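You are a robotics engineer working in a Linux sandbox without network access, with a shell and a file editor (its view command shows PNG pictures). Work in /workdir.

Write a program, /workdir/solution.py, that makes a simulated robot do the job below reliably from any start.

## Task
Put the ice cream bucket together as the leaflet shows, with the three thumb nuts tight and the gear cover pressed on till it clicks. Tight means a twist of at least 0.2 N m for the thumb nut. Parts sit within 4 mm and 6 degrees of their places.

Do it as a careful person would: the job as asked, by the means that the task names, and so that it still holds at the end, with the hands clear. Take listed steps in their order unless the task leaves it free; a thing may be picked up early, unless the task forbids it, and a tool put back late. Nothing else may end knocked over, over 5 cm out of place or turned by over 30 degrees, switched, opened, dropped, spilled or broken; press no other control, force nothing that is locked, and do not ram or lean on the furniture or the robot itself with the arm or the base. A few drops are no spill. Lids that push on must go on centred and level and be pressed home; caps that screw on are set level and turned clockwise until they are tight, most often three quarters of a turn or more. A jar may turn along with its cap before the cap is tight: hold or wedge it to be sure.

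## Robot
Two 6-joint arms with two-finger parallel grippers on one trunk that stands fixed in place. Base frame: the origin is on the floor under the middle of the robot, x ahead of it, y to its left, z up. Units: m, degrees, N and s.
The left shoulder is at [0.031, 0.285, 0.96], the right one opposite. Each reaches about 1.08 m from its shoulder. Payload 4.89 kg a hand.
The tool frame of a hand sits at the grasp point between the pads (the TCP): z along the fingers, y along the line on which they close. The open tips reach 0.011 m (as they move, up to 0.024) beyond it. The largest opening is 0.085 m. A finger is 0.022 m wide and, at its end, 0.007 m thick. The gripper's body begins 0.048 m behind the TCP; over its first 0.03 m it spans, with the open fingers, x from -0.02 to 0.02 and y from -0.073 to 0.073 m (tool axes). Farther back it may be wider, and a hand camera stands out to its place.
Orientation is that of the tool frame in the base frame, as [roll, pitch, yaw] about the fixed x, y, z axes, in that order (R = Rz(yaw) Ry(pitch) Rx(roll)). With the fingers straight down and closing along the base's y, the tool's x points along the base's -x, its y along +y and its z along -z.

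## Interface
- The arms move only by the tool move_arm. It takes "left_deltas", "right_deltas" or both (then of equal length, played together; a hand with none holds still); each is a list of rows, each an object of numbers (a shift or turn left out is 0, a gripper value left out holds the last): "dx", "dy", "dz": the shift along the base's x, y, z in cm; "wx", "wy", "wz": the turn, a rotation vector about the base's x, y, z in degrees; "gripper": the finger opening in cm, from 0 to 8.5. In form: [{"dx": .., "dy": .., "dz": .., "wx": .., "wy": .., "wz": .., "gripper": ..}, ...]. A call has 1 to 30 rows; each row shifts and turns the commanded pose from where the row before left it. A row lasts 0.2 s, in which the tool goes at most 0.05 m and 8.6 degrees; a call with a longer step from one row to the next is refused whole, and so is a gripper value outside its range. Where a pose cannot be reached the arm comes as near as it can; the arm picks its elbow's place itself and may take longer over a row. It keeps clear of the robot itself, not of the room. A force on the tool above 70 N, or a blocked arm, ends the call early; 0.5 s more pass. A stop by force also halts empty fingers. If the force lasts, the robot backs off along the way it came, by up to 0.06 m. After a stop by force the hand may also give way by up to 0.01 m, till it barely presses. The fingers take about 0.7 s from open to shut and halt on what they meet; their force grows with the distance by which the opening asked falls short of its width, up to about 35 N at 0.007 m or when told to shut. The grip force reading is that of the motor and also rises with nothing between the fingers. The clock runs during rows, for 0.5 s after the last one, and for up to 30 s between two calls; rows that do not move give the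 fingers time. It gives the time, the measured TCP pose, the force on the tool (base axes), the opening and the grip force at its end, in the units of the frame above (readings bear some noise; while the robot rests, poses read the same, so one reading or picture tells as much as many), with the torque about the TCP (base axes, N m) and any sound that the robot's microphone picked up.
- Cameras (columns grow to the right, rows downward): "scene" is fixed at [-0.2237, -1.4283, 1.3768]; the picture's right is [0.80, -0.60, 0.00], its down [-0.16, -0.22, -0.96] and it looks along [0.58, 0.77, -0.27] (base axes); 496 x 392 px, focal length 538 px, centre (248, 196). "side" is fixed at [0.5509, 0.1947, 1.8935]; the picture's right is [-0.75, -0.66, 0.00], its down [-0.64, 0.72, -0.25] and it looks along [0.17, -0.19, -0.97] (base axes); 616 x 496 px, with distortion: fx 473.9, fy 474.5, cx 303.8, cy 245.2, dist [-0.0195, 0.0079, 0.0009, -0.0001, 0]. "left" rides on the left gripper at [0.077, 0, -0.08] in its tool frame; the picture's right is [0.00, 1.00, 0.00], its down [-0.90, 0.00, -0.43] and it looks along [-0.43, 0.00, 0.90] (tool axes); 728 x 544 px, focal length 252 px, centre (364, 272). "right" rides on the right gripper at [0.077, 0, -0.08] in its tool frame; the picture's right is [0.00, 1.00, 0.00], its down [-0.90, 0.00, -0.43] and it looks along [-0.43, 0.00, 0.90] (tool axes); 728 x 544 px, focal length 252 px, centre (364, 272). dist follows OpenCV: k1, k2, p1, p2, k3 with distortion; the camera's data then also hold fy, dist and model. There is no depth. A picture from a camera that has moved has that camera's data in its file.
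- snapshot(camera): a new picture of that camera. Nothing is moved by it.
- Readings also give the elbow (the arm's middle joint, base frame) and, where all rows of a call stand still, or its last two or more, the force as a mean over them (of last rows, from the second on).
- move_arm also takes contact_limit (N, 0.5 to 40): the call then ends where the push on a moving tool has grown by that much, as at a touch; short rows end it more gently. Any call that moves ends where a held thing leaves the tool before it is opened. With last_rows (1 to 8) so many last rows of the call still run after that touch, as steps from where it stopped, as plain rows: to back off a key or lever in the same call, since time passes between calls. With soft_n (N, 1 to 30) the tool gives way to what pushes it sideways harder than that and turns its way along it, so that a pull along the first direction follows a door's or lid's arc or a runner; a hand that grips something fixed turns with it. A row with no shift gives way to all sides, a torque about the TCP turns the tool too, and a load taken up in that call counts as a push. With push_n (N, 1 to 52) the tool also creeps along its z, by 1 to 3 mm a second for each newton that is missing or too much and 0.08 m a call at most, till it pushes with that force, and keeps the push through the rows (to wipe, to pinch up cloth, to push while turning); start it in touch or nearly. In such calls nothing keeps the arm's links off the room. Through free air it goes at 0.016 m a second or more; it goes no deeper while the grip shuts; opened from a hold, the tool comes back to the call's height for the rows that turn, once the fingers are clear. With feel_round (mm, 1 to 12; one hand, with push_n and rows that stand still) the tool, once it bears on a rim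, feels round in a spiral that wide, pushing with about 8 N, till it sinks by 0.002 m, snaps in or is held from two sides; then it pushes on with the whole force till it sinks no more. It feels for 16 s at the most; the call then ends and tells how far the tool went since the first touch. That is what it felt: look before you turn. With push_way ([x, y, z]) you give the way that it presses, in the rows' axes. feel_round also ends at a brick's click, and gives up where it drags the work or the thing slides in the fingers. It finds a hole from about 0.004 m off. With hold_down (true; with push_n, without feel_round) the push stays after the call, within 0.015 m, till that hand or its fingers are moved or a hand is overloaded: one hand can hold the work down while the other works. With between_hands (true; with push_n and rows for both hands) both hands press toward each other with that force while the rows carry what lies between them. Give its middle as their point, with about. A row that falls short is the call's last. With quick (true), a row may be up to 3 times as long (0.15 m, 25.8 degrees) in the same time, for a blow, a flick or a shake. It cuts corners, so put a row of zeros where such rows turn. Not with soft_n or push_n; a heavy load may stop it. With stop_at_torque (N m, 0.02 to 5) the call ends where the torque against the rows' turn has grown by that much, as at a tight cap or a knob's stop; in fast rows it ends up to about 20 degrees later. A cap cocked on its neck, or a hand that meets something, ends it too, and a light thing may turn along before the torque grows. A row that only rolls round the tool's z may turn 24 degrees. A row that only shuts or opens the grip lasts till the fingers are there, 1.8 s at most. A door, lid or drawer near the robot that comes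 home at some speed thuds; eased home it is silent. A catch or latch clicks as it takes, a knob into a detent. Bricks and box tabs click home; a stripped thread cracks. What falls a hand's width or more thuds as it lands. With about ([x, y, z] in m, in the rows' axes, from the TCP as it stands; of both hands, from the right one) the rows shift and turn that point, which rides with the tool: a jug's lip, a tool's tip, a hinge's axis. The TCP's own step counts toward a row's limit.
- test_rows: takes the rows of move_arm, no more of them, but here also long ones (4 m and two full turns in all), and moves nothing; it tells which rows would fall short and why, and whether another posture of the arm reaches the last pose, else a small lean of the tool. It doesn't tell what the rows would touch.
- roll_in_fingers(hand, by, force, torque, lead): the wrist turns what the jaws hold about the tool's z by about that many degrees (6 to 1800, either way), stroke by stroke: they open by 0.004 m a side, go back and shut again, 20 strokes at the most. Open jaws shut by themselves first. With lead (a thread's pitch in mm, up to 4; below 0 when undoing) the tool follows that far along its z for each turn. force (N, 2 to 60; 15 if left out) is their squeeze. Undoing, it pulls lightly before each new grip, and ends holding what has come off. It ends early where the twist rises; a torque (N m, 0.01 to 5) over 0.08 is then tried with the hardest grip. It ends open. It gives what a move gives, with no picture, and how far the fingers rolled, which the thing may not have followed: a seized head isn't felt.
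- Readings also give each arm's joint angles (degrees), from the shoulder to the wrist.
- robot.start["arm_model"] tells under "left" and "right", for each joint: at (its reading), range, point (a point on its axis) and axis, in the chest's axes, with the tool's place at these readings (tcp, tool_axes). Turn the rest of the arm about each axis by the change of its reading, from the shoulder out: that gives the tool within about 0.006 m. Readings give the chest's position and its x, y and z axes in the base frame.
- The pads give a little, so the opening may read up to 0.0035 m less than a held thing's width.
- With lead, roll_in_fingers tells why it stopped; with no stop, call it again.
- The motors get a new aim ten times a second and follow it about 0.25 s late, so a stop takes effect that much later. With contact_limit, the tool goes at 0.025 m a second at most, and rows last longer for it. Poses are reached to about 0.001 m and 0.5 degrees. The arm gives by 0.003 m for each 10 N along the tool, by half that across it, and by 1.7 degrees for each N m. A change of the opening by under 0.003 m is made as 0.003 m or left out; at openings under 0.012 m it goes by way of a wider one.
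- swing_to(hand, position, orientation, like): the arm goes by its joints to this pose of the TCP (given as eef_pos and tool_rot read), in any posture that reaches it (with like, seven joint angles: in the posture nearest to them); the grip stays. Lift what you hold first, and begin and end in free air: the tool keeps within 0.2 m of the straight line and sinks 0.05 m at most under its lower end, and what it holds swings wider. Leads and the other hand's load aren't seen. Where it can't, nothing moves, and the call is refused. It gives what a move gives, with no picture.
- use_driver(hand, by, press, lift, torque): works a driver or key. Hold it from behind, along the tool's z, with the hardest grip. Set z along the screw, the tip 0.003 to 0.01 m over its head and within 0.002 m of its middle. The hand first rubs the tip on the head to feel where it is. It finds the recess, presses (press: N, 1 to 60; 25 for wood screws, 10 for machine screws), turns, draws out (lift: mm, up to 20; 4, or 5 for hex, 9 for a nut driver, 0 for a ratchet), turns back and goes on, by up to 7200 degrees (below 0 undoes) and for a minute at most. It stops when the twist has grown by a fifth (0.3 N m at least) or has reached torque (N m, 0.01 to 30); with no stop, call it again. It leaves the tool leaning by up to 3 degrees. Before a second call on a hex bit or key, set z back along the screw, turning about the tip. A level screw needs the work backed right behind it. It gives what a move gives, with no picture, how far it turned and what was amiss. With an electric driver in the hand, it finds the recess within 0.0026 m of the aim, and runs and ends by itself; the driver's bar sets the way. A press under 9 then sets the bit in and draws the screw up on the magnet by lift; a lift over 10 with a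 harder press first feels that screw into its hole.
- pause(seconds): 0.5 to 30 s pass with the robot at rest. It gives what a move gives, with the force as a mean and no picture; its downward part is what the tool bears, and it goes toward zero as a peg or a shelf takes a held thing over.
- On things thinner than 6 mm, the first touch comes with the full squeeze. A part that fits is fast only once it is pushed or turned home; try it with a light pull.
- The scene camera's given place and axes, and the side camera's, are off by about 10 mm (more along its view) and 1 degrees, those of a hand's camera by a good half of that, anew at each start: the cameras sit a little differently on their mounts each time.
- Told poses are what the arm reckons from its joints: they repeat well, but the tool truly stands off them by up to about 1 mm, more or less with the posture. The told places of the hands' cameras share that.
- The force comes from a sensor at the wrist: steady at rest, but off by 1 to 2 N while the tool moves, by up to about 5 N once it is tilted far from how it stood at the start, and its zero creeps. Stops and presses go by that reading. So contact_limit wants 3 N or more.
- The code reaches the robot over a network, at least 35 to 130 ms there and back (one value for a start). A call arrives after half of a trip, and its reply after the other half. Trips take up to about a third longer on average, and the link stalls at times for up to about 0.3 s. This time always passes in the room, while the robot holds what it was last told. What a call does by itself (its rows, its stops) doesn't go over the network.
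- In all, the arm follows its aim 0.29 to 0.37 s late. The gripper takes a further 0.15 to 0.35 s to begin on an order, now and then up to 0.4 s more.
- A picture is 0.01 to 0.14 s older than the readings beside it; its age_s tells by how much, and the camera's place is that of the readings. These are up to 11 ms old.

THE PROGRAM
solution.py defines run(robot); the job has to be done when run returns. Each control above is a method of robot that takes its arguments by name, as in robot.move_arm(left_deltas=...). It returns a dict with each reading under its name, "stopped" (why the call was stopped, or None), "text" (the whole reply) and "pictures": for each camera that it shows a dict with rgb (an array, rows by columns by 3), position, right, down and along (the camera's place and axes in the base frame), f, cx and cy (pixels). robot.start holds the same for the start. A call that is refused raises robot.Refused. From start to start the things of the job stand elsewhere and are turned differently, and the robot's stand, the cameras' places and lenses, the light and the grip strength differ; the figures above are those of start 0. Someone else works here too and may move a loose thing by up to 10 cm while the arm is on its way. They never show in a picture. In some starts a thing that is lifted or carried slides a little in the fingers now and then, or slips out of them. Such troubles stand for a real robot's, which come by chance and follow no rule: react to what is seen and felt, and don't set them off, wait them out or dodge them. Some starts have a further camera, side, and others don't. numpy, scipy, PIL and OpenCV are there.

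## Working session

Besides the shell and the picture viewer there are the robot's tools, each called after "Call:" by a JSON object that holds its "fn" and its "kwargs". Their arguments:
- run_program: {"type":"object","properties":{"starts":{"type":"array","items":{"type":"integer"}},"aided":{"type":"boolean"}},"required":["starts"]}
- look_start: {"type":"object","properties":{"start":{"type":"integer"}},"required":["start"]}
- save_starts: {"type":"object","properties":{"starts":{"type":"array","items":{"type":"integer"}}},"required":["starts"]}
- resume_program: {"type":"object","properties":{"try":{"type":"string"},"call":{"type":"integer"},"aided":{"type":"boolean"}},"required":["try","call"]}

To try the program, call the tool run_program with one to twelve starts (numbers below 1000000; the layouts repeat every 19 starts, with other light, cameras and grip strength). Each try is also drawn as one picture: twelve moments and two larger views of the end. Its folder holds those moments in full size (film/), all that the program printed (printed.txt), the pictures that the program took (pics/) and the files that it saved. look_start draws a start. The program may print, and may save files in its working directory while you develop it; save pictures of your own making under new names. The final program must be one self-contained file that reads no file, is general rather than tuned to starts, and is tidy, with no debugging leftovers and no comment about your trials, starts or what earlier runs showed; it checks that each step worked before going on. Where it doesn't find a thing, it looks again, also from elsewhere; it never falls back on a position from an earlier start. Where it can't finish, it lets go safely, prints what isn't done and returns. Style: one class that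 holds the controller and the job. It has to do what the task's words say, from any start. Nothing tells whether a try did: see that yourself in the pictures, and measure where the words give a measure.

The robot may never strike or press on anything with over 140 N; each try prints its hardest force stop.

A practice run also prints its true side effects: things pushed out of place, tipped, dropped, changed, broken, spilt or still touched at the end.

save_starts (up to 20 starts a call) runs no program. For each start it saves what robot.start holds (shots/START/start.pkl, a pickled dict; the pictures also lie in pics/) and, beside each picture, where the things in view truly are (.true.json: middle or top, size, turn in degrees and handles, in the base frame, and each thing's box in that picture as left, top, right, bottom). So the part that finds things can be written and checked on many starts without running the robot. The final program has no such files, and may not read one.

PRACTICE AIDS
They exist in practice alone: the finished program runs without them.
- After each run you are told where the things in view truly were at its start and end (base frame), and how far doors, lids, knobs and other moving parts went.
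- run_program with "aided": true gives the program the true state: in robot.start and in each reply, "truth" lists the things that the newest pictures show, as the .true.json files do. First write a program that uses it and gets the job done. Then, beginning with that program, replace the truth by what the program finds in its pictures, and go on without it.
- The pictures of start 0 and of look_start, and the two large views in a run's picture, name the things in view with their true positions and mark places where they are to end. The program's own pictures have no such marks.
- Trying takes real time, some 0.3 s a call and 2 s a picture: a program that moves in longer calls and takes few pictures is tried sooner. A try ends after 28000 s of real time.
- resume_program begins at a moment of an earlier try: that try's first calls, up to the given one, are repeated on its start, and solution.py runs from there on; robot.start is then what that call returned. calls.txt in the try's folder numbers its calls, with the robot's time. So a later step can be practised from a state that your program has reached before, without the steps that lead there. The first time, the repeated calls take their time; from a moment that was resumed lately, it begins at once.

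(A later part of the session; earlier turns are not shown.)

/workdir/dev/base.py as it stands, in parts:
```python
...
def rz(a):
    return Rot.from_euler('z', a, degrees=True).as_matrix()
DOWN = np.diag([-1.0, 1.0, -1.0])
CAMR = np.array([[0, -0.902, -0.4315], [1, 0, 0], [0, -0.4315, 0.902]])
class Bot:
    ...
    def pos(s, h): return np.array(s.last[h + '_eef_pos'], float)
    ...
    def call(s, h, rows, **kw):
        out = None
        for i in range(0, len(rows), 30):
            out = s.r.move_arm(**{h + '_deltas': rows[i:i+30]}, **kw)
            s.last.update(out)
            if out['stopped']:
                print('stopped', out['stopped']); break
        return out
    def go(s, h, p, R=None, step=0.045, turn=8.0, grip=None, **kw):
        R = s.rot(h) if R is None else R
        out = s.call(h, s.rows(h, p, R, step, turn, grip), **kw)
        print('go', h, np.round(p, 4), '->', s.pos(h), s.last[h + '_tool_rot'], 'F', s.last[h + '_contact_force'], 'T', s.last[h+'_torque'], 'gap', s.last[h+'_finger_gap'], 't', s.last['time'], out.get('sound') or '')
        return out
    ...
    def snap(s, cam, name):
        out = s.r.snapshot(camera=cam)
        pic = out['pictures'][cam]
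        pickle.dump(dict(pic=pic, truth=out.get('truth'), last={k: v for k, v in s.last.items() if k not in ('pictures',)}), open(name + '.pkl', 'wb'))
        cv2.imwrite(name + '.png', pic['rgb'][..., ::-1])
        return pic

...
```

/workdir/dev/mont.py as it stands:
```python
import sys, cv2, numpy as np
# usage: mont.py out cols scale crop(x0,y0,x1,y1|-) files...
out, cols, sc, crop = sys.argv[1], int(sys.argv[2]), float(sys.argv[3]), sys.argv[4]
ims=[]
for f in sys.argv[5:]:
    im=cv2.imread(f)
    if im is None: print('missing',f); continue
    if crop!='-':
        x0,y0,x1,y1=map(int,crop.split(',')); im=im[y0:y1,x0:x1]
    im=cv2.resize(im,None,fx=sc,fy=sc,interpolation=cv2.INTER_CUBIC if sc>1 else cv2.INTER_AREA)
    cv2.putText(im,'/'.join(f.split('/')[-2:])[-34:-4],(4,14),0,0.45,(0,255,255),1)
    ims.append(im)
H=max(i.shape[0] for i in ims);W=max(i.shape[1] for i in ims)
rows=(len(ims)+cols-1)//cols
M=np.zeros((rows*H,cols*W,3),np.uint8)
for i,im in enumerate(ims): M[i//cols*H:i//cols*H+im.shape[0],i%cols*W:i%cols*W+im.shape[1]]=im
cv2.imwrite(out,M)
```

View /workdir/pics/a.png

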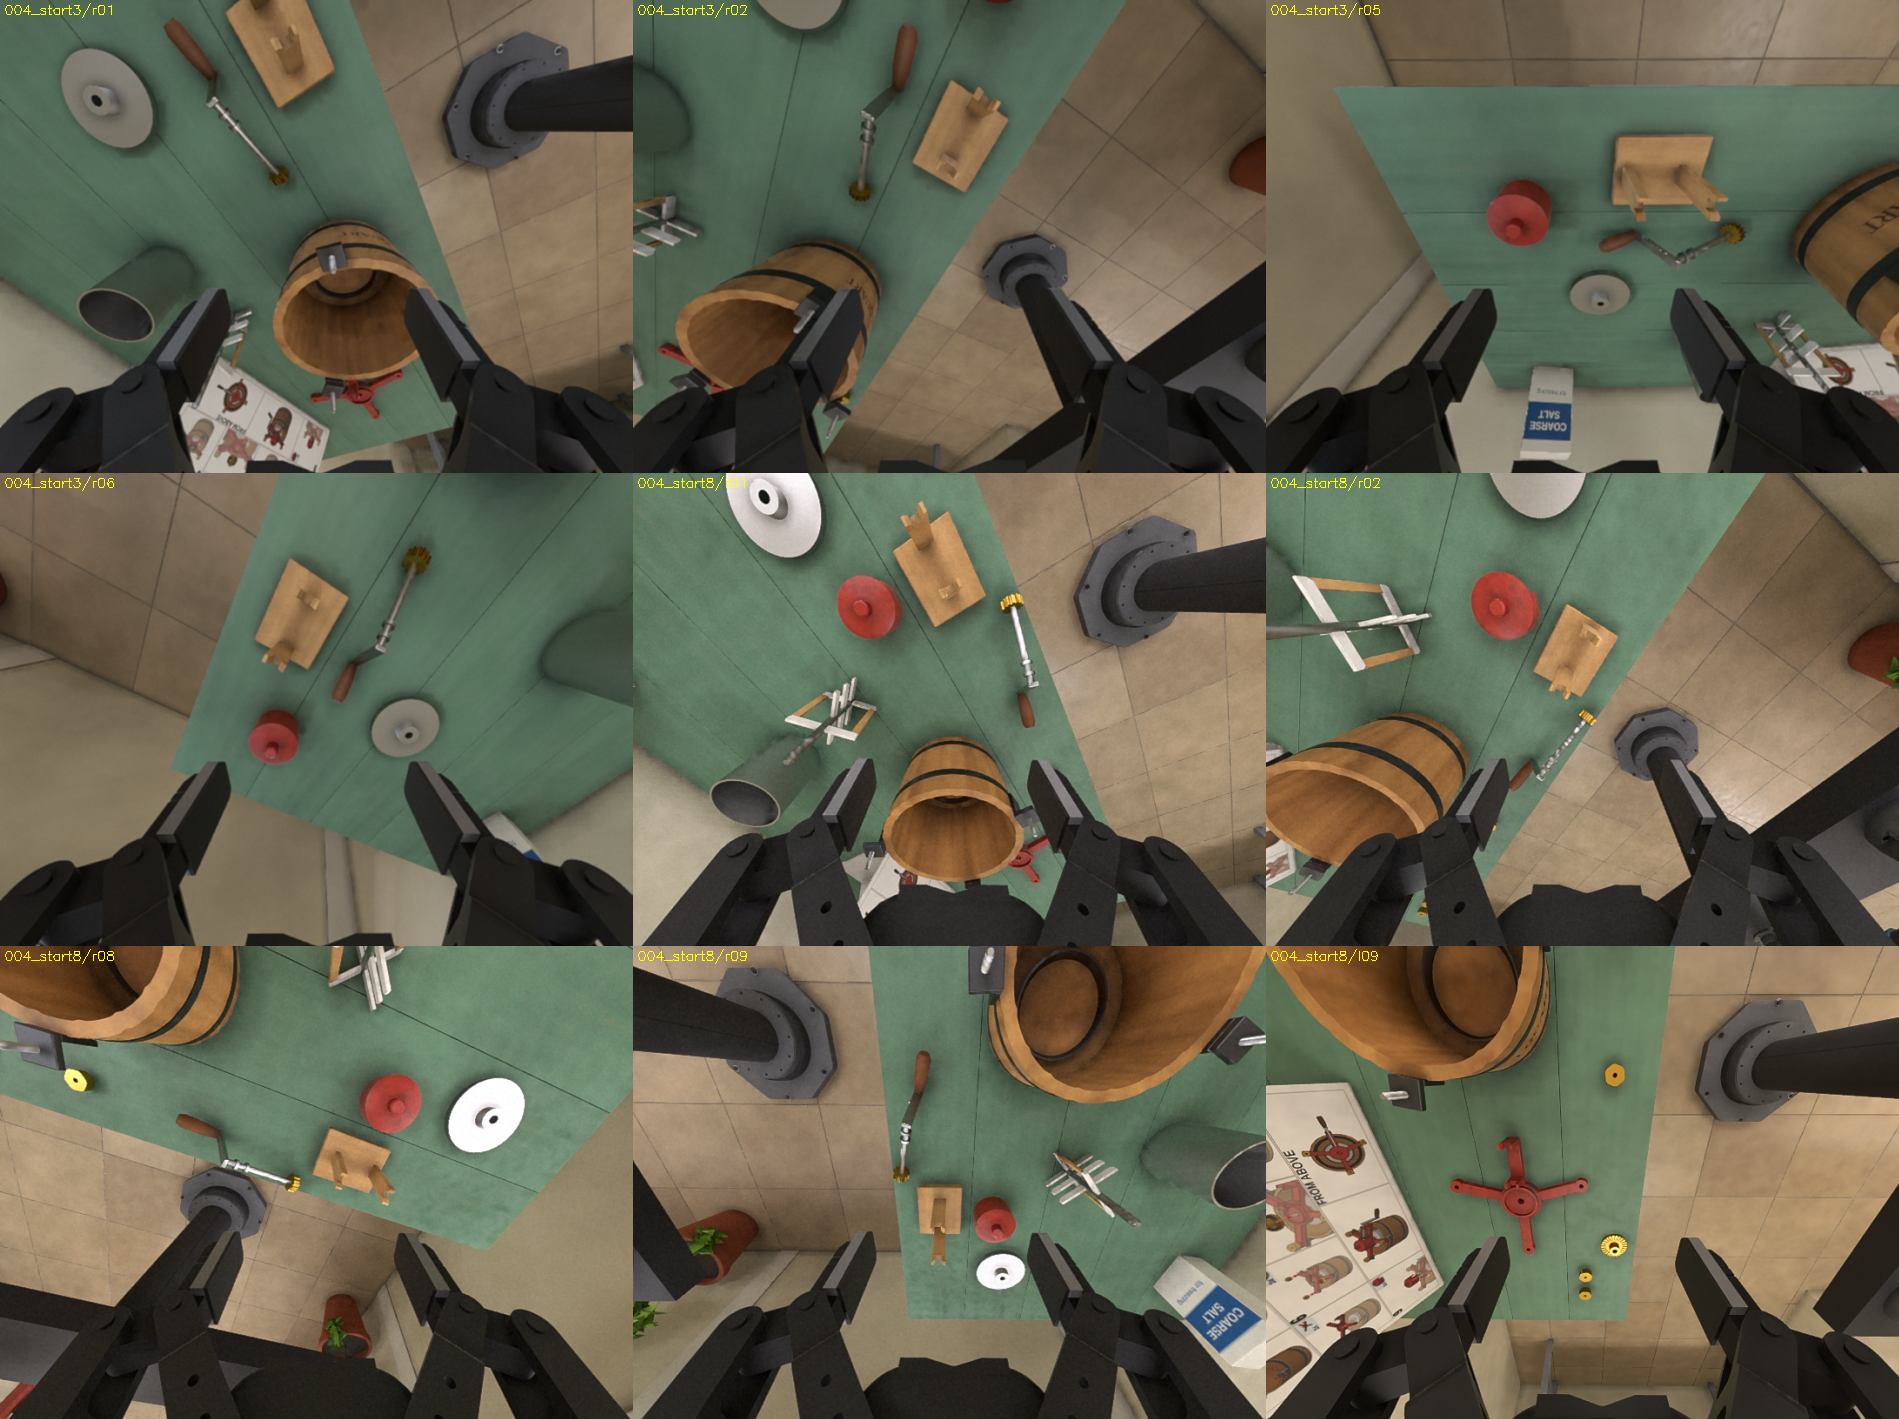

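```bash
cd /workdir; cat > dev/siftcal.py <<'EOF'
exec(open('dev/base.py').read())
import glob,sys
from scipy.optimize import least_squares
np.set_printoptions(precision=3,suppress=True,linewidth=200)
u,_,vt=np.linalg.svd(CAMR);CAMR=u@vt
TM=np.array([0.077,0,-0.0797])
def load(f,h,src):
    D=pickle.load(open(f,'rb'));p=D['pic']
    C=np.c_[p['right'],p['down'],p['along']];u,_,vt=np.linalg.svd(C);C=u@vt
    Rt=C@CAMR.T
    pt=p['position']-Rt@TM if src=='cam' else np.array(D['last'][h+'_eef_pos'])
    return p['rgb'],Rt,pt
def calib(run,h):
    fs=sorted(glob.glob(f'{run}/{h[0]}[0-9][0-9].pkl'))
    V=[load(f,h,'cam') for f in fs]
    st=np.array([v[0] for v in V]).astype(float).mean(3)
    grip=cv2.dilate(((st.max(0)<95)&(st.std(0)<14)).astype(np.uint8),np.ones((15,15)))
    sift=cv2.SIFT_create(contrastThreshold=0.012,enable_precise_upscale=True)
    F=[]
    for v in V:
        k,d=sift.detectAndCompute(cv2.cvtColor(v[0],cv2.COLOR_RGB2GRAY),(1-grip)*255)
        d=np.sqrt(d/d.sum(1,keepdims=True))
        F.append((np.array([x.pt for x in k]),d,np.array([x.size for x in k])))
    M=[]
    for i in range(len(V)):
        for j in range(i):
            for a,b in cv2.BFMatcher().knnMatch(F[i][1],F[j][1],k=2):
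                if a.distance<0.8*b.distance and F[i][2][a.queryIdx]<8 and F[j][2][a.trainIdx]<8: M.append((i,j,*F[i][0][a.queryIdx],*F[j][0][a.trainIdx]))
    M=np.array(M);I=M[:,0].astype(int);J=M[:,1].astype(int)
    out={}
    for src in ('cam','tcp'):
      for free in (6,7,9):
        V=[load(f,h,src) for f in fs];Rt=np.array([v[1] for v in V]);pt=np.array([v[2] for v in V])
        def res(x):
            x=np.r_[x,np.zeros(9-len(x))]
            Rc=Rt@(Rot.from_rotvec(x[:3],degrees=True).as_matrix()@CAMR);pc=pt+Rt@(TM+x[3:6]/1000);f=251.7+x[6]
            c=np.array([363.5+x[7],271.5+x[8]])
            a=np.c_[(M[:,2:4]-c)/f,np.ones(len(M))];b=np.c_[(M[:,4:6]-c)/f,np.ones(len(M))]
            ra=np.einsum('nij,nj->ni',Rc[I],a);rb=np.einsum('nij,nj->ni',Rc[J],b);t=pc[I]-pc[J]
            la=np.einsum('nji,nj->ni',Rc[I],np.cross(t,rb));lb=np.einsum('nji,nj->ni',Rc[J],np.cross(t,ra))
            return (a*la).sum(1)/np.sqrt((la[:,:2]**2).sum(1)+(lb[:,:2]**2).sum(1))*f
        x=np.zeros(free)
        for sc in (5,2,0.7,0.4): x=least_squares(res,x,loss='cauchy',f_scale=sc).x
        r=res(x);ok=abs(r)<1.5
        print(run,h,src,x,len(M),ok.sum(),round(np.median(abs(r[ok])),3))
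        out[src,free]=x
    return out
if __name__=='__main__':
    R={}
    for s in (0,3,8):
        for h in ('left','right'): R[s,h]=calib(f'runs/004_start{s}',h)
    pickle.dump(R,open('dev/cal004.pkl','wb'))
EOF
time python3 dev/siftcal.py
```

```text
runs/004_start0 left cam [ 0.012  0.013  0.196  5.635 -0.355 -6.149] 2259 1116 0.193
runs/004_start0 left cam [ 0.079  0.535  0.163 -0.607  0.211 -1.149 -5.809] 2259 1097 0.296
runs/004_start0 left cam [ 0.065  0.52   0.135  0.042  0.914 -1.827 -5.357  0.617 -0.29 ] 2259 1090 0.288
runs/004_start0 left tcp [ 0.009  0.021  0.142  5.726 -0.56  -5.56 ] 2259 1118 0.197
runs/004_start0 left tcp [ 0.075  0.55   0.113 -0.529  0.019 -0.437 -5.793] 2259 1098 0.276
runs/004_start0 left tcp [ 0.047  0.517  0.082  0.048  0.654 -1.139 -5.356  0.662 -0.157] 2259 1092 0.275
runs/004_start0 right cam [ 0.279 -0.122  0.299  6.486 -0.253 -5.126] 1170 507 0.32
runs/004_start0 right cam [ 0.273 -0.094  0.331  5.895 -0.278 -4.307 -0.952] 1170 509 0.329
runs/004_start0 right cam [ 0.284 -0.038  0.321  6.055 -0.389 -3.847 -1.091 -0.15  -0.489] 1170 507 0.318
runs/004_start0 right tcp [ 0.285 -0.111  0.265  6.429 -0.227 -4.52 ] 1170 503 0.33
runs/004_start0 right tcp [ 0.272 -0.048  0.314  5.348 -0.306 -3.019 -1.661] 1170 509 0.324
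runs/004_start0 right tcp [ 0.288  0.104  0.288  5.614 -0.425 -1.864 -2.044 -0.175 -1.17 ] 1170 506 0.325
runs/004_start3 left cam [ 0.566 -0.356  0.052  3.23   3.493 -4.293] 1693 935 0.21
runs/004_start3 left cam [ 0.567 -0.351  0.054  3.277  3.52  -4.412  0.185] 1693 935 0.205
runs/004_start3 left cam [ 0.568 -0.467  0.045  4.611  3.83  -5.985  1.524  0.191  0.112] 1693 930 0.208
runs/004_start3 left tcp [ 0.573 -0.309  0.04   2.822  3.303 -5.648] 1693 936 0.241
runs/004_start3 left tcp [ 0.586 -0.443  0.044  4.822  3.513 -8.151  2.166] 1693 930 0.228
runs/004_start3 left tcp [ 0.59  -0.57   0.025  4.763  3.515 -8.796  2.587  0.011  0.858] 1693 928 0.224
runs/004_start3 right cam [-0.128  0.103 -0.146 -3.474 -0.707  9.018] 3424 1358 0.293
runs/004_start3 right cam [-0.125  0.098 -0.158 -3.199 -0.723  8.249  0.655] 3424 1360 0.278
runs/004_start3 right cam [-0.141  0.025 -0.152 -3.169 -0.708  7.769  1.033  0.09   0.509] 3424 1358 0.279
runs/004_start3 right tcp [-0.137  0.108 -0.185 -3.391 -0.92   8.341] 3424 1363 0.277
runs/004_start3 right tcp [-0.137  0.097 -0.19  -3.224 -0.926  8.104  0.266] 3424 1363 0.278
runs/004_start3 right tcp [-0.148  0.066 -0.19  -3.199 -0.899  7.948  0.422  0.082  0.202] 3424 1362 0.275
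runs/004_start8 left cam [ 0.502 -0.264  0.039  1.841 -4.121  5.007] 2620 1447 0.179
runs/004_start8 left cam [ 0.502 -0.264  0.039  1.864 -4.114  4.987  0.045] 2620 1447 0.178
runs/004_start8 left cam [ 0.506 -0.314  0.041  1.814 -4.237  4.936  0.166 -0.12   0.35 ] 2620 1450 0.177
runs/004_start8 left tcp [ 0.481 -0.268  0.034  1.902 -4.187  6.163] 2620 1452 0.174
runs/004_start8 left tcp [ 0.482 -0.269  0.034  1.917 -4.181  6.15   0.03 ] 2620 1452 0.173
runs/004_start8 left tcp [ 0.484 -0.264  0.037  1.896 -4.23   6.18   0.005 -0.056 -0.014] 2620 1452 0.174
runs/004_start8 right cam [ 0.143  0.403 -0.348  5.056 -1.77  -1.72 ] 2176 713 0.293
runs/004_start8 right cam [ 0.154  0.625 -0.278  1.516 -1.619  2.862 -4.454] 2176 679 0.413
runs/004_start8 right cam [ 0.176  0.376 -0.348  5.125 -1.421 -0.542 -1.245  0.046 -0.419] 2176 713 0.279
runs/004_start8 right tcp [ 0.158  0.35  -0.334  5.4   -1.595 -3.174] 2176 708 0.298
runs/004_start8 right tcp [ 0.168  0.636 -0.286  1.243 -1.495  1.11  -4.75 ] 2176 680 0.429
runs/004_start8 right tcp [ 0.168  0.387 -0.319  5.009 -1.504 -1.543 -1.521  0.005 -0.506] 2176 709 0.31
real	0m14.709s
user	0m23.668s
sys	0m1.390s
```

```bash
cd /workdir; cat > dev/meas.py <<'EOF'
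exec(open('dev/siftcal.py').read().split("def calib")[0])
CAL=pickle.load(open('dev/cal004.pkl','rb'))
def cam(f,s,h):
    rgb,Rt,pt=load(f,h,'cam');x=CAL[s,h]['cam',6]
    return rgb,Rt@Rot.from_rotvec(x[:3],degrees=True).as_matrix()@CAMR,pt+Rt@(TM+x[3:6]/1000)
def proj(c,P):
    q=(P-c[2])@c[1];return q[...,:2]/q[...,2:]*251.7+np.array([363.5,271.5])
def ortho(c,o,ex,ey,x0,x1,y0,y1,ppm=4,grid=10):
    xs=np.arange(x0*ppm,x1*ppm)/ppm;ys=np.arange(y1*ppm,y0*ppm,-1)/ppm
    X,Y=np.meshgrid(xs,ys);P=np.array(o)+X[...,None]*np.array(ex)/1000+Y[...,None]*np.array(ey)/1000
    uv=proj(c,P).astype(np.float32);im=cv2.remap(c[0],uv[...,0],uv[...,1],cv2.INTER_CUBIC)[...,::-1].copy()
    im=(255*(im/255.)**0.75).astype(np.uint8)
    ov=im.copy()
    for x in range(int(np.ceil(x0/grid))*grid,x1,grid):
        cv2.line(ov,(int((x-x0)*ppm),0),(int((x-x0)*ppm),5000),(255,255,0),1)
    for y in range(int(np.ceil(y0/grid))*grid,y1,grid):
        cv2.line(ov,(0,int((y1-y)*ppm)),(5000,int((y1-y)*ppm)),(255,255,0),1)
    im=cv2.addWeighted(im,0.72,ov,0.28,0)
    for x in range(int(np.ceil(x0/grid))*grid,x1,grid): cv2.putText(im,str(x),(int((x-x0)*ppm)+2,12),0,0.35,(255,255,255))
    for y in range(int(np.ceil(y0/grid))*grid,y1,grid): cv2.putText(im,str(y),(2,int((y1-y)*ppm)-2),0,0.35,(255,255,255))
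    return im
def tile(ims,cols,out):
    H=max(i.shape[0] for i in ims);W=max(i.shape[1] for i in ims);rows=(len(ims)+cols-1)//cols
    M=np.zeros((rows*H,cols*W,3),np.uint8)
    for i,im in enumerate(ims): M[i//cols*H:i//cols*H+im.shape[0],i%cols*W:i%cols*W+im.shape[1]]=im
    cv2.imwrite(out,M)
EOF
python3 - <<'EOF'
exec(open('dev/meas.py').read())
R='runs/003_start0/'
Z=np.array([0,0,1.])
e=rz(-92);o=np.array([0.855,0.244-0.005,0.74])
a=ortho(cam(R+'frame1.pkl',0,'left'),o+Z*0.010,e[:,0],e[:,1],-135,130,-125,125,3.5)
b=ortho(cam(R+'frame2.pkl',0,'left'),o,e[:,0],Z,-135,130,-30,70,3.5)
e2=rz(-86);o2=np.array([0.802,-0.027,0.74])+e2[:,0]*0.013
c=ortho(cam('runs/004_start0/l10.pkl',0,'left'),o2+Z*0.14,e2[:,0],e2[:,1],-135,130,-130,130,3.5)
d=ortho(cam(R+'bucket2.pkl',0,'left'),o2,e2[:,0],Z,-150,-50,100,200,3.5)
e3=rz(-100);o3=np.array([0.668,-0.374,0.74])
f=ortho(cam(R+'crank2.pkl',0,'right'),o3,e3[:,0],Z,-70,130,0,125,4.5)
tile([a,c,b,f],2,'pics/a.png')
EOF
```

```text
(no output)
```

View /workdir/pics/a.png

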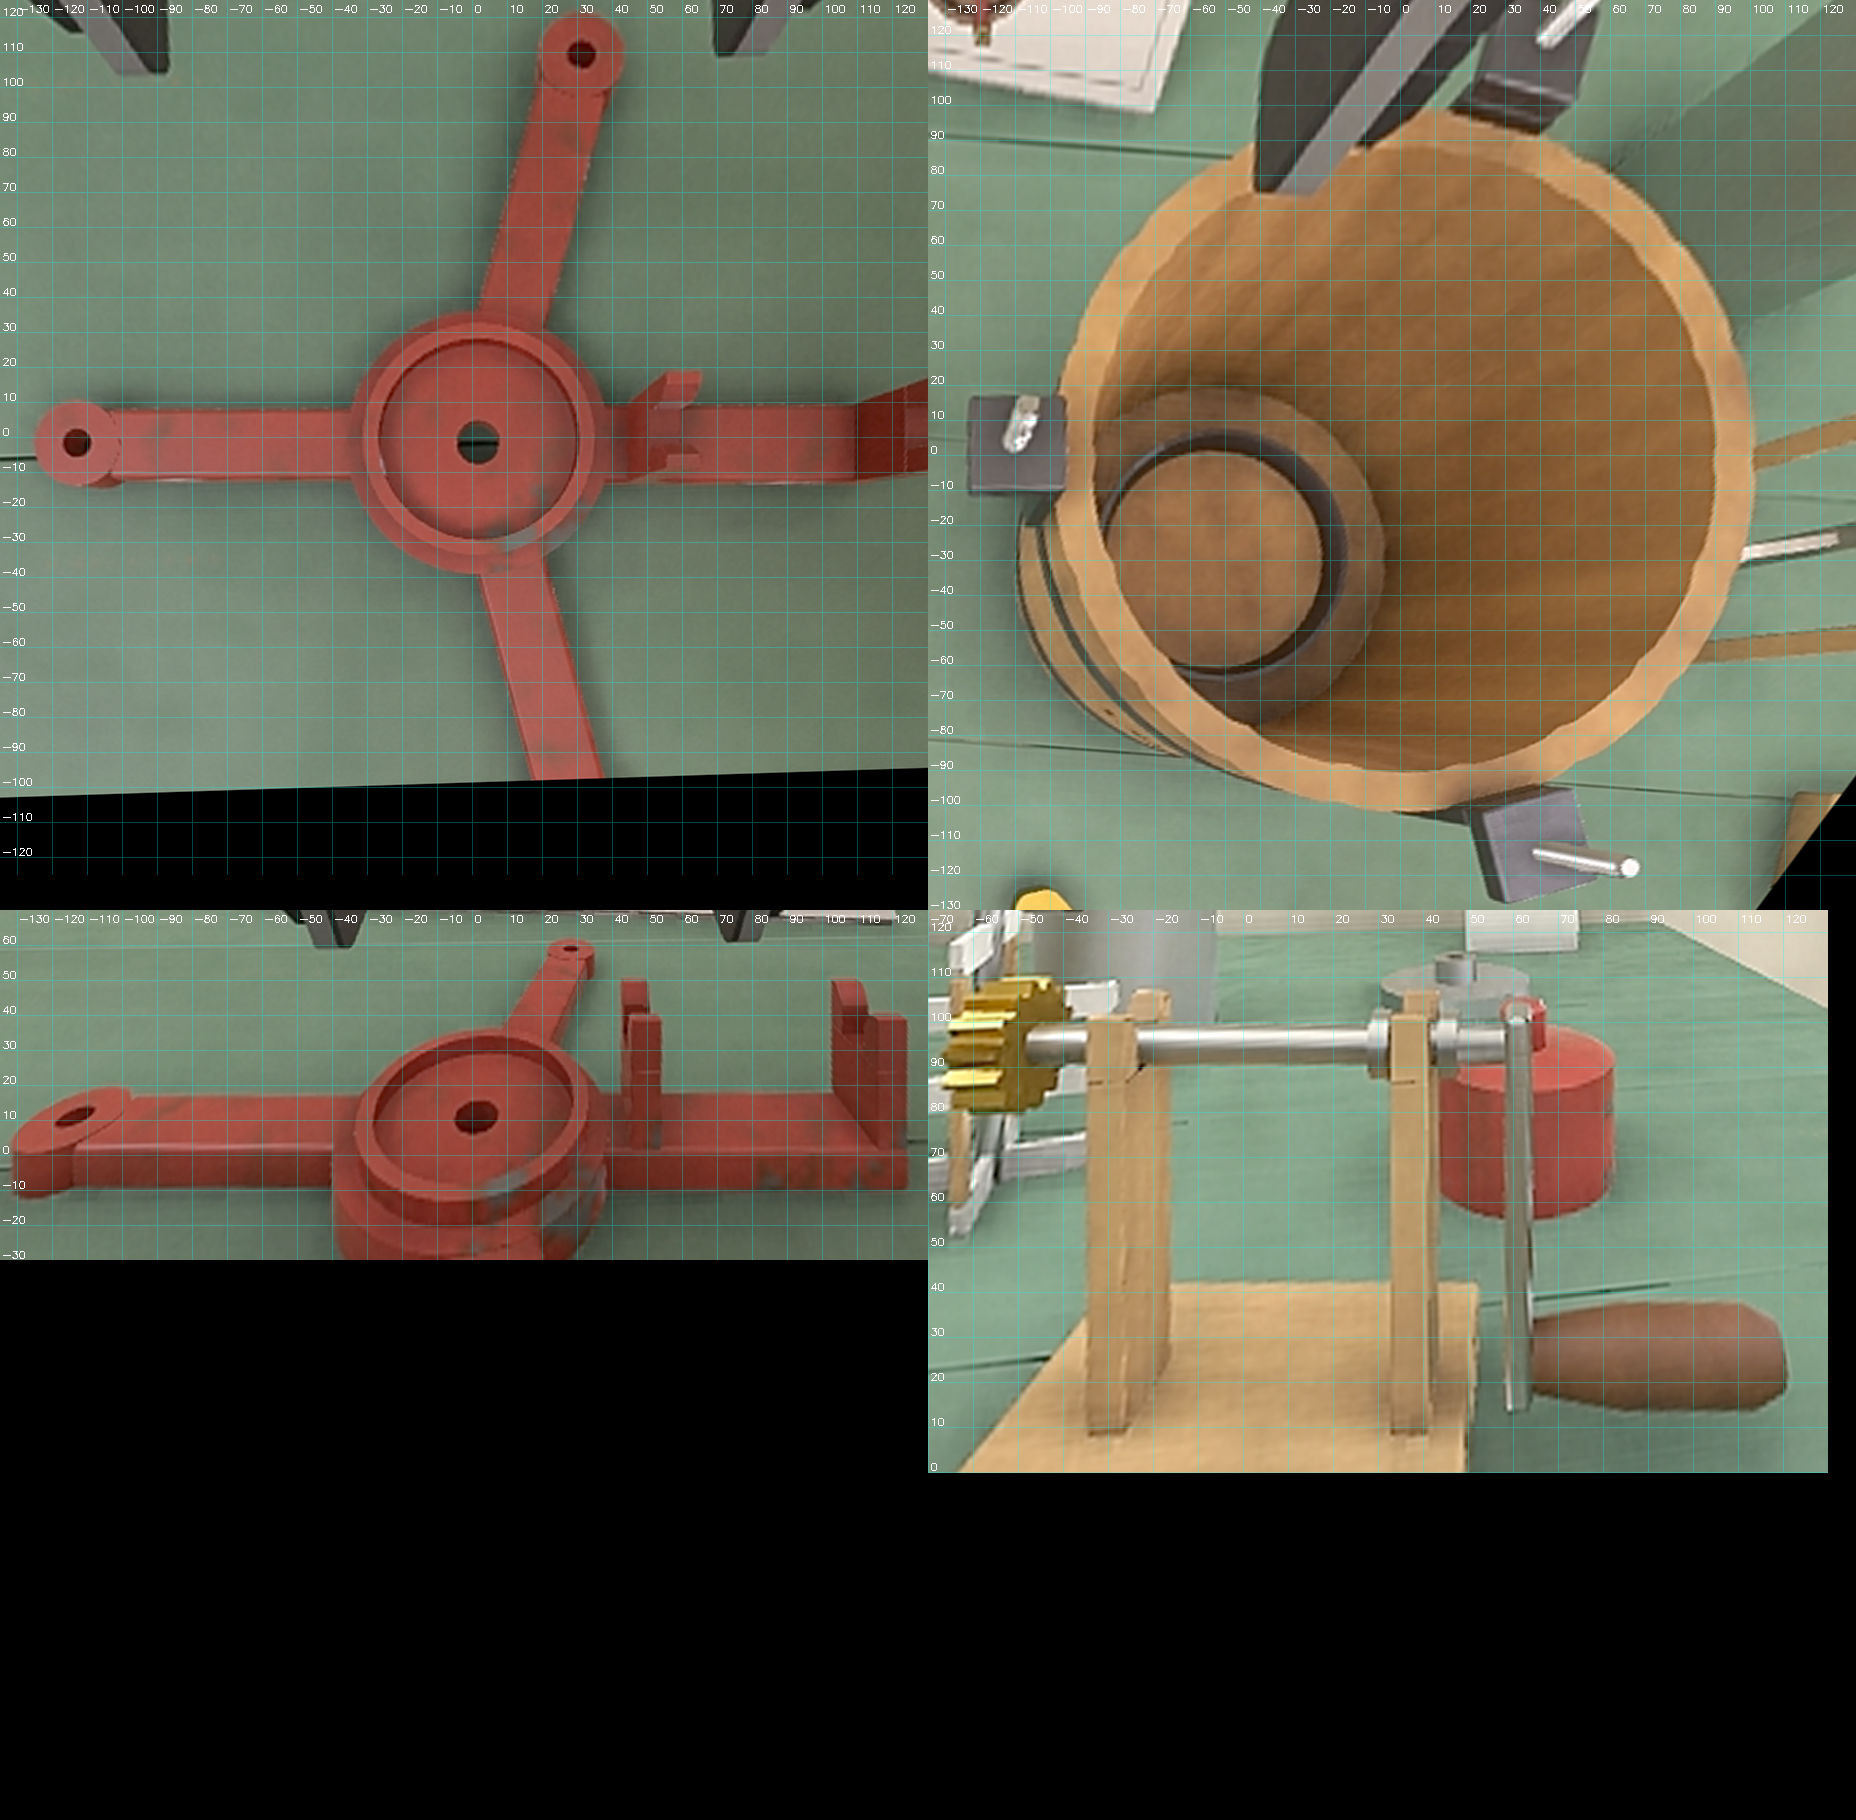

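```bash
cd /workdir && cat >> dev/base.py <<'EOF'

def tilted(yaw, tilt):
    return rz(yaw) @ Rot.from_euler('y', -tilt, degrees=True).as_matrix() @ DOWN
def truth(b, show=()):
    T = {}
    for cam in ('side', 'scene'):
        for t in b.r.snapshot(camera=cam)['truth']:
            T.setdefault(t['name'], [])
            if t['centre'] not in [x['centre'] for x in T[t['name']]]: T[t['name']].append(t)
        if all(n in T for n in show): break
    for n in show: print('   TRUE', n, [(t['centre'], t['yaw'], t['tilt'], t['foot_top_z']) for t in T.get(n, [])])
    return T
def extra(o):
    return [l for l in o['text'].split('\n') if not l.startswith(('left', 'right', 'chest', 'time'))]
EOF
cat > dev/e4.py <<'EOF'
def run(robot):
    b = Bot(robot); h = 'right'
    b.go(h, [0.7,-0.3,1.0], DOWN)
    for i in range(3):
        b.call(h, [{}]); print(b.pos(h), b.last[h+'_tool_rot'])
    for i in range(6):
        b.call(h, [dict(dx=0.03)]); print(b.pos(h), b.last[h+'_tool_rot'])
    for i in range(4): b.go(h, [0.7,-0.3,1.0], DOWN)
    c = np.array([0.803,-0.040,0]); g = c + rz(-86) @ [0.094,0,0]
    R = tilted(4, 0)
    b.go(h, g + [0,0,0.94], R, grip=0.035); b.snap(h, 'b0')
    b.go(h, g + [0,0,0.868], R, step=0.02, contact_limit=8)
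    b.grip(h, 0); b.snap(h, 'b1')
    b.go(h, g + [0,0,0.878], R, step=0.005); print(robot.pause(seconds=0.5)['text']); truth(b, ['ice cream bucket'])
    b.go(h, g + [0,0,0.898], R, step=0.005); truth(b, ['ice cream bucket'])
    b.go(h, g + [0,0,0.870], R, step=0.005); truth(b, ['ice cream bucket'])
    c2 = c + [-0.055,-0.03,0]
    b.go(h, c2 + rz(-86-40) @ [0.094,0,0] + [0,0,0.870], tilted(4-40,0), step=0.01, turn=4); truth(b, ['ice cream bucket'])
    b.grip(h, 0.035); truth(b, ['ice cream bucket'])
    b.go(h, b.pos(h) + [0,0,0.1])
    c = np.array([0.972,-0.258,0]); g = c + [0,-0.0472,0]
    R = tilted(0, 20)
    b.go(h, g + [-0.02,0,0.97], R); b.snap(h, 'c0')
    b.go(h, g + [0,0,0.88], R)
    b.go(h, g + [0,0,0.843], R, step=0.02, contact_limit=8)
    b.grip(h, 0); b.snap(h, 'c1'); truth(b, ['cream can'])
    b.go(h, g + [0,0,0.90], R, step=0.02); truth(b, ['cream can']); b.snap(h, 'c2')
    b.go(h, g + [0,0,0.84], R, step=0.02, contact_limit=5); truth(b, ['cream can'])
    b.grip(h, 0.03); b.go(h, b.pos(h) + [-0.03,0,0.1])
EOF
cat dev/base.py dev/e4.py > solution.py
```

```text
(no output)
```

Call:
{"fn": "run_program", "kwargs": {"starts": [0], "aided": true}}

```text
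start 0: the program ran to its end; ended at 49 s after 45 calls; force stops 0; side effects: none; picture: runs/005_start0/film.png
truly, at the start (base frame, m): ice cream bucket middle [0.802, -0.027, 0.827], turned -86.0 degrees; cream can middle [0.972, -0.258, 0.797], turned 86.0 degrees; dasher middle [0.814, -0.256, 0.822], turned -167.0 degrees; can lid middle [1.03, -0.455, 0.754], turned -57.0 degrees; gear frame middle [0.855, 0.244, 0.763], turned -92.0 degrees; crown gear middle [0.649, 0.295, 0.751], turned -29.0 degrees; bucket crank middle [0.663, -0.405, 0.802], turned -100.0 degrees; gear cover middle [0.787, -0.459, 0.773], turned -41.0 degrees; thumb nut middle [0.633, 0.027, 0.748], turned 9.0 degrees; thumb nut middle [0.634, 0.111, 0.748], turned 32.0 degrees; thumb nut middle [0.641, 0.426, 0.748], turned 74.0 degrees; crank rest middle [0.668, -0.374, 0.792], turned -100.0 degrees
truly, at the end (base frame, m): ice cream bucket middle [0.755, -0.057, 0.827], turned -117.0 degrees; cream can middle [0.976, -0.26, 0.797], turned 82.0 degrees; dasher middle [0.814, -0.256, 0.822], turned -167.0 degrees; can lid middle [1.03, -0.455, 0.754], turned -57.0 degrees; gear frame middle [0.855, 0.244, 0.763], turned -92.0 degrees; crown gear middle [0.649, 0.295, 0.751], turned -29.0 degrees; bucket crank middle [0.663, -0.405, 0.802], turned -100.0 degrees; gear cover middle [0.787, -0.459, 0.773], turned -41.0 degrees; thumb nut middle [0.633, 0.027, 0.748], turned 9.0 degrees; thumb nut middle [0.634, 0.111, 0.748], turned 32.0 degrees; thumb nut middle [0.641, 0.426, 0.748], turned 74.0 degrees; crank rest middle [0.668, -0.374, 0.792], turned -100.0 degrees; coarse salt box middle [1.188, -0.53, 0.82], turned -100.0 degrees
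 [0.0, 1.0, -0.0001], [0.0001, 0.0001, 1.0]]
   TRUE ice cream bucket [([0.802, -0.031, 0.831], -86.0, 2, [0.738, 0.923])]
go right [ 0.8096 -0.1338  0.898 ] -> [ 0.8114 -0.1364  0.9005] [-178.3, 0.4, -175.9] F [0.6, -3.4, -0.2] T [0.45, 0.11, 0.03] gap 0.0131 t 24.9 
   TRUE ice cream bucket [([0.804, -0.036, 0.834], -87.0, 5, [0.736, 0.932])]
go right [ 0.8096 -0.1338  0.87  ] -> [ 0.8103 -0.1348  0.8848] [179.6, 0.3, -176.1] F [-2.4, -10.5, 26.2] T [0.57, 0.22, 0.06] gap 0.014 t 27.1 
   TRUE ice cream bucket [([0.803, -0.03, 0.827], -87.0, 0, [0.74, 0.915])]
go right [ 0.6927 -0.146   0.87  ] -> [ 0.6969 -0.1432  0.866 ] [178.0, 0.3, 143.1] F [11.8, 0.9, 16.2] T [0.89, -0.6, -0.53] gap 0.0124 t 30.4 
   TRUE ice cream bucket [([0.755, -0.057, 0.827], -117.0, 0, [0.74, 0.915])]
grip right 0.035 -> 0.0352 0.0 F [-0.3, -0.3, 0.4] T [0.04, -0.05, 0.0]
   TRUE ice cream bucket [([0.755, -0.057, 0.827], -117.0, 0, [0.74, 0.915])]
go right [ 0.6905 -0.1434  0.9551] -> [ 0.6905 -0.1433  0.9553] [-179.5, -0.3, 144.1] F [-0.1, 0.0, -0.2] T [0.01, -0.03, -0.01] gap 0.0352 t 33.2 
go right [ 0.952  -0.3052  0.97  ] -> [ 0.9526 -0.3053  0.9706] [180.0, 19.9, 179.8] F [-0.9, 0.4, -0.6] T [-0.06, -0.15, -0.05] gap 0.0352 t 35.4 
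go right [ 0.972  -0.3052  0.88  ] -> [ 0.9724 -0.305   0.8795] [-180.0, 20.0, 179.7] F [-1.1, 0.1, -0.2] T [-0.02, -0.15, -0.03] gap 0.0352 t 36.8 
go right [ 0.972  -0.3052  0.843 ] -> [ 0.9722 -0.3052  0.8428] [-180.0, 20.0, -179.8] F [-0.4, -0.1, 0.0] T [-0.01, -0.05, 0.0] gap 0.0352 t 39.0 
grip right 0 -> 0.0053 32.4 F [-0.5, -0.4, 0.3] T [-0.16, 0.02, -0.02]
   TRUE cream can [([0.975, -0.26, 0.798], 83.0, 1, [0.74, 0.856])]
go right [ 0.972  -0.3052  0.9   ] -> [ 0.9709 -0.3058  0.8996] [179.6, 19.9, -179.9] F [-0.2, 0.8, -2.8] T [-0.22, -0.05, -0.07] gap 0.0053 t 42.1 
   TRUE cream can [([0.974, -0.26, 0.856], 83.0, 1, [0.797, 0.915])]
stopped stopped in row 3 (right hand): the force on the tool changed by as much as was asked; the commanded pose now lies on the row's line, as far along as the tool got
go right [ 0.972  -0.3052  0.84  ] -> [ 0.9721 -0.3051  0.8425] [-179.8, 20.1, 179.8] F [-0.1, -0.3, -2.4] T [-0.06, -0.03, 0.0] gap 0.0053 t 45.7 
   TRUE cream can [([0.976, -0.26, 0.798], 82.0, 1, [0.74, 0.857])]
grip right 0.03 -> 0.0299 0.0 F [-0.1, 0.0, 0.1] T [-0.01, -0.01, -0.02]
go right [ 0.9422 -0.3051  0.9425] -> [ 0.9424 -0.3046  0.9428] [-179.8, 20.2, 179.8] F [-0.1, 0.2, -0.5] T [-0.04, -0.01, -0.06] gap 0.0299 t 48.5
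```

```bash
cd /workdir; R=$(ls -d runs/* | tail -1); grep -v -E "^(left|chest|right_(el|j|eef|tool))" $R/printed.txt | head -45; python3 dev/mont.py pics/a.png 2 1 - $R/b1.png $R/c0.png $R/c1.png $R/c2.png
```

```text
go right [ 0.7 -0.3  1. ] -> [ 0.7006 -0.3001  0.9997] [180.0, -0.1, -180.0] F [-0.2, -0.3, 0.4] T [0.03, -0.03, -0.01] gap 0.0851 t 1.7 
[ 0.7004 -0.3001  0.9997] [-180.0, 0.1, 180.0]
[ 0.7004 -0.3002  0.9997] [-180.0, 0.1, 180.0]
[ 0.7004 -0.3001  0.9997] [-180.0, 0.1, 180.0]
[ 0.7004 -0.3001  0.9997] [-180.0, 0.1, 180.0]
[ 0.7004 -0.3001  0.9997] [-180.0, 0.1, 180.0]
[ 0.7004 -0.3001  0.9997] [-180.0, 0.1, 180.0]
[ 0.7019 -0.2997  0.9995] [-180.0, 0.1, 180.0]
[ 0.7019 -0.2997  0.9996] [-180.0, 0.1, 180.0]
[ 0.7019 -0.2997  0.9996] [-180.0, 0.1, 180.0]
go right [ 0.7 -0.3  1. ] -> [ 0.7006 -0.2999  0.9998] [-180.0, 0.1, 180.0] F [-0.2, -0.6, 0.4] T [0.09, -0.03, -0.01] gap 0.0851 t 10.9 
go right [ 0.7 -0.3  1. ] -> [ 0.6999 -0.3009  0.9998] [-180.0, 0.1, 180.0] F [-0.4, -0.5, 0.6] T [0.09, -0.06, -0.01] gap 0.0851 t 11.9 
go right [ 0.7 -0.3  1. ] -> [ 0.6996 -0.2992  1.0009] [-180.0, 0.1, 180.0] F [0.0, -1.0, 0.3] T [0.14, 0.0, -0.01] gap 0.0851 t 12.8 
go right [ 0.7 -0.3  1. ] -> [ 0.6998 -0.3006  0.9995] [179.7, -0.4, -180.0] F [-0.2, 0.0, -0.1] T [-0.01, -0.02, -0.02] gap 0.0851 t 13.7 
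go right [ 0.8096 -0.1338  0.94  ] -> [ 0.8098 -0.133   0.9401] [-179.5, 0.0, -175.9] F [-0.4, -0.5, 0.1] T [0.06, -0.08, 0.0] gap 0.0347 t 15.6 
go right [ 0.8096 -0.1338  0.868 ] -> [ 0.8094 -0.1344  0.8679] [179.8, -0.1, -175.8] F [-0.2, -0.2, 0.5] T [0.02, -0.04, 0.0] gap 0.0347 t 19.4 
grip right 0 -> 0.0147 34.1 F [0.2, 3.9, 0.7] T [0.96, 0.1, -0.04]
go right [ 0.8096 -0.1338  0.878 ] -> [ 0.8093 -0.1335  0.8755] [179.9, -0.1, -176.2] F [-1.2, 3.7, -4.5] T [0.97, 0.09, 0.07] gap 0.0145 t 21.9 
time: 23.0
right_contact_force: [-1.0, 4.0, -4.8]
right_mean force: [-1.13, 4.09, -4.8]
right_torque: [0.97, 0.09, 0.07]
right_finger_gap: 0.0145
right_gripper_force: 34.2
   TRUE ice cream bucket [([0.802, -0.031, 0.831], -86.0, 2, [0.738, 0.923])]
go right [ 0.8096 -0.1338  0.898 ] -> [ 0.8114 -0.1364  0.9005] [-178.3, 0.4, -175.9] F [0.6, -3.4, -0.2] T [0.45, 0.11, 0.03] gap 0.0131 t 24.9 
   TRUE ice cream bucket [([0.804, -0.036, 0.834], -87.0, 5, [0.736, 0.932])]
go right [ 0.8096 -0.1338  0.87  ] -> [ 0.8103 -0.1348  0.8848] [179.6, 0.3, -176.1] F [-2.4, -10.5, 26.2] T [0.57, 0.22, 0.06] gap 0.014 t 27.1 
   TRUE ice cream bucket [([0.803, -0.03, 0.827], -87.0, 0, [0.74, 0.915])]
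go right [ 0.6927 -0.146   0.87  ] -> [ 0.6969 -0.1432  0.866 ] [178.0, 0.3, 143.1] F [11.8, 0.9, 16.2] T [0.89, -0.6, -0.53] gap 0.0124 t 30.4 
   TRUE ice cream bucket [([0.755, -0.057, 0.827], -117.0, 0, [0.74, 0.915])]
grip right 0.035 -> 0.0352 0.0 F [-0.3, -0.3, 0.4] T [0.04, -0.05, 0.0]
   TRUE ice cream bucket [([0.755, -0.057, 0.827], -117.0, 0, [0.74, 0.915])]
go right [ 0.6905 -0.1434  0.9551] -> [ 0.6905 -0.1433  0.9553] [-179.5, -0.3, 144.1] F [-0.1, 0.0, -0.2] T [0.01, -0.03, -0.01] gap 0.0352 t 33.2 
go right [ 0.952  -0.3052  0.97  ] -> [ 0.9526 -0.3053  0.9706] [180.0, 19.9, 179.8] F [-0.9, 0.4, -0.6] T [-0.06, -0.15, -0.05] gap 0.0352 t 35.4 
go right [ 0.972  -0.3052  0.88  ] -> [ 0.9724 -0.305   0.8795] [-180.0, 20.0, 179.7] F [-1.1, 0.1, -0.2] T [-0.02, -0.15, -0.03] gap 0.0352 t 36.8 
go right [ 0.972  -0.3052  0.843 ] -> [ 0.9722 -0.3052  0.8428] [-180.0, 20.0, -179.8] F [-0.4, -0.1, 0.0] T [-0.01, -0.05, 0.0] gap 0.0352 t 39.0 
grip right 0 -> 0.0053 32.4 F [-0.5, -0.4, 0.3] T [-0.16, 0.02, -0.02]
   TRUE cream can [([0.975, -0.26, 0.798], 83.0, 1, [0.74, 0.856])]
go right [ 0.972  -0.3052  0.9   ] -> [ 0.9709 -0.3058  0.8996] [179.6, 19.9, -179.9] F [-0.2, 0.8, -2.8] T [-0.22, -0.05, -0.07] gap 0.0053 t 42.1 
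   TRUE cream can [([0.974, -0.26, 0.856], 83.0, 1, [0.797, 0.915])]
stopped stopped in row 3 (right hand): the force on the tool changed by as much as was asked; the commanded pose now lies on the row's line, as far along as the tool got
go right [ 0.972  -0.3052  0.84  ] -> [ 0.9721 -0.3051  0.8425] [-179.8, 20.1, 179.8] F [-0.1, -0.3, -2.4] T [-0.06, -0.03, 0.0] gap 0.0053 t 45.7 
   TRUE cream can [([0.976, -0.26, 0.798], 82.0, 1, [0.74, 0.857])]
grip right 0.03 -> 0.0299 0.0 F [-0.1, 0.0, 0.1] T [-0.01, -0.01, -0.02]
```

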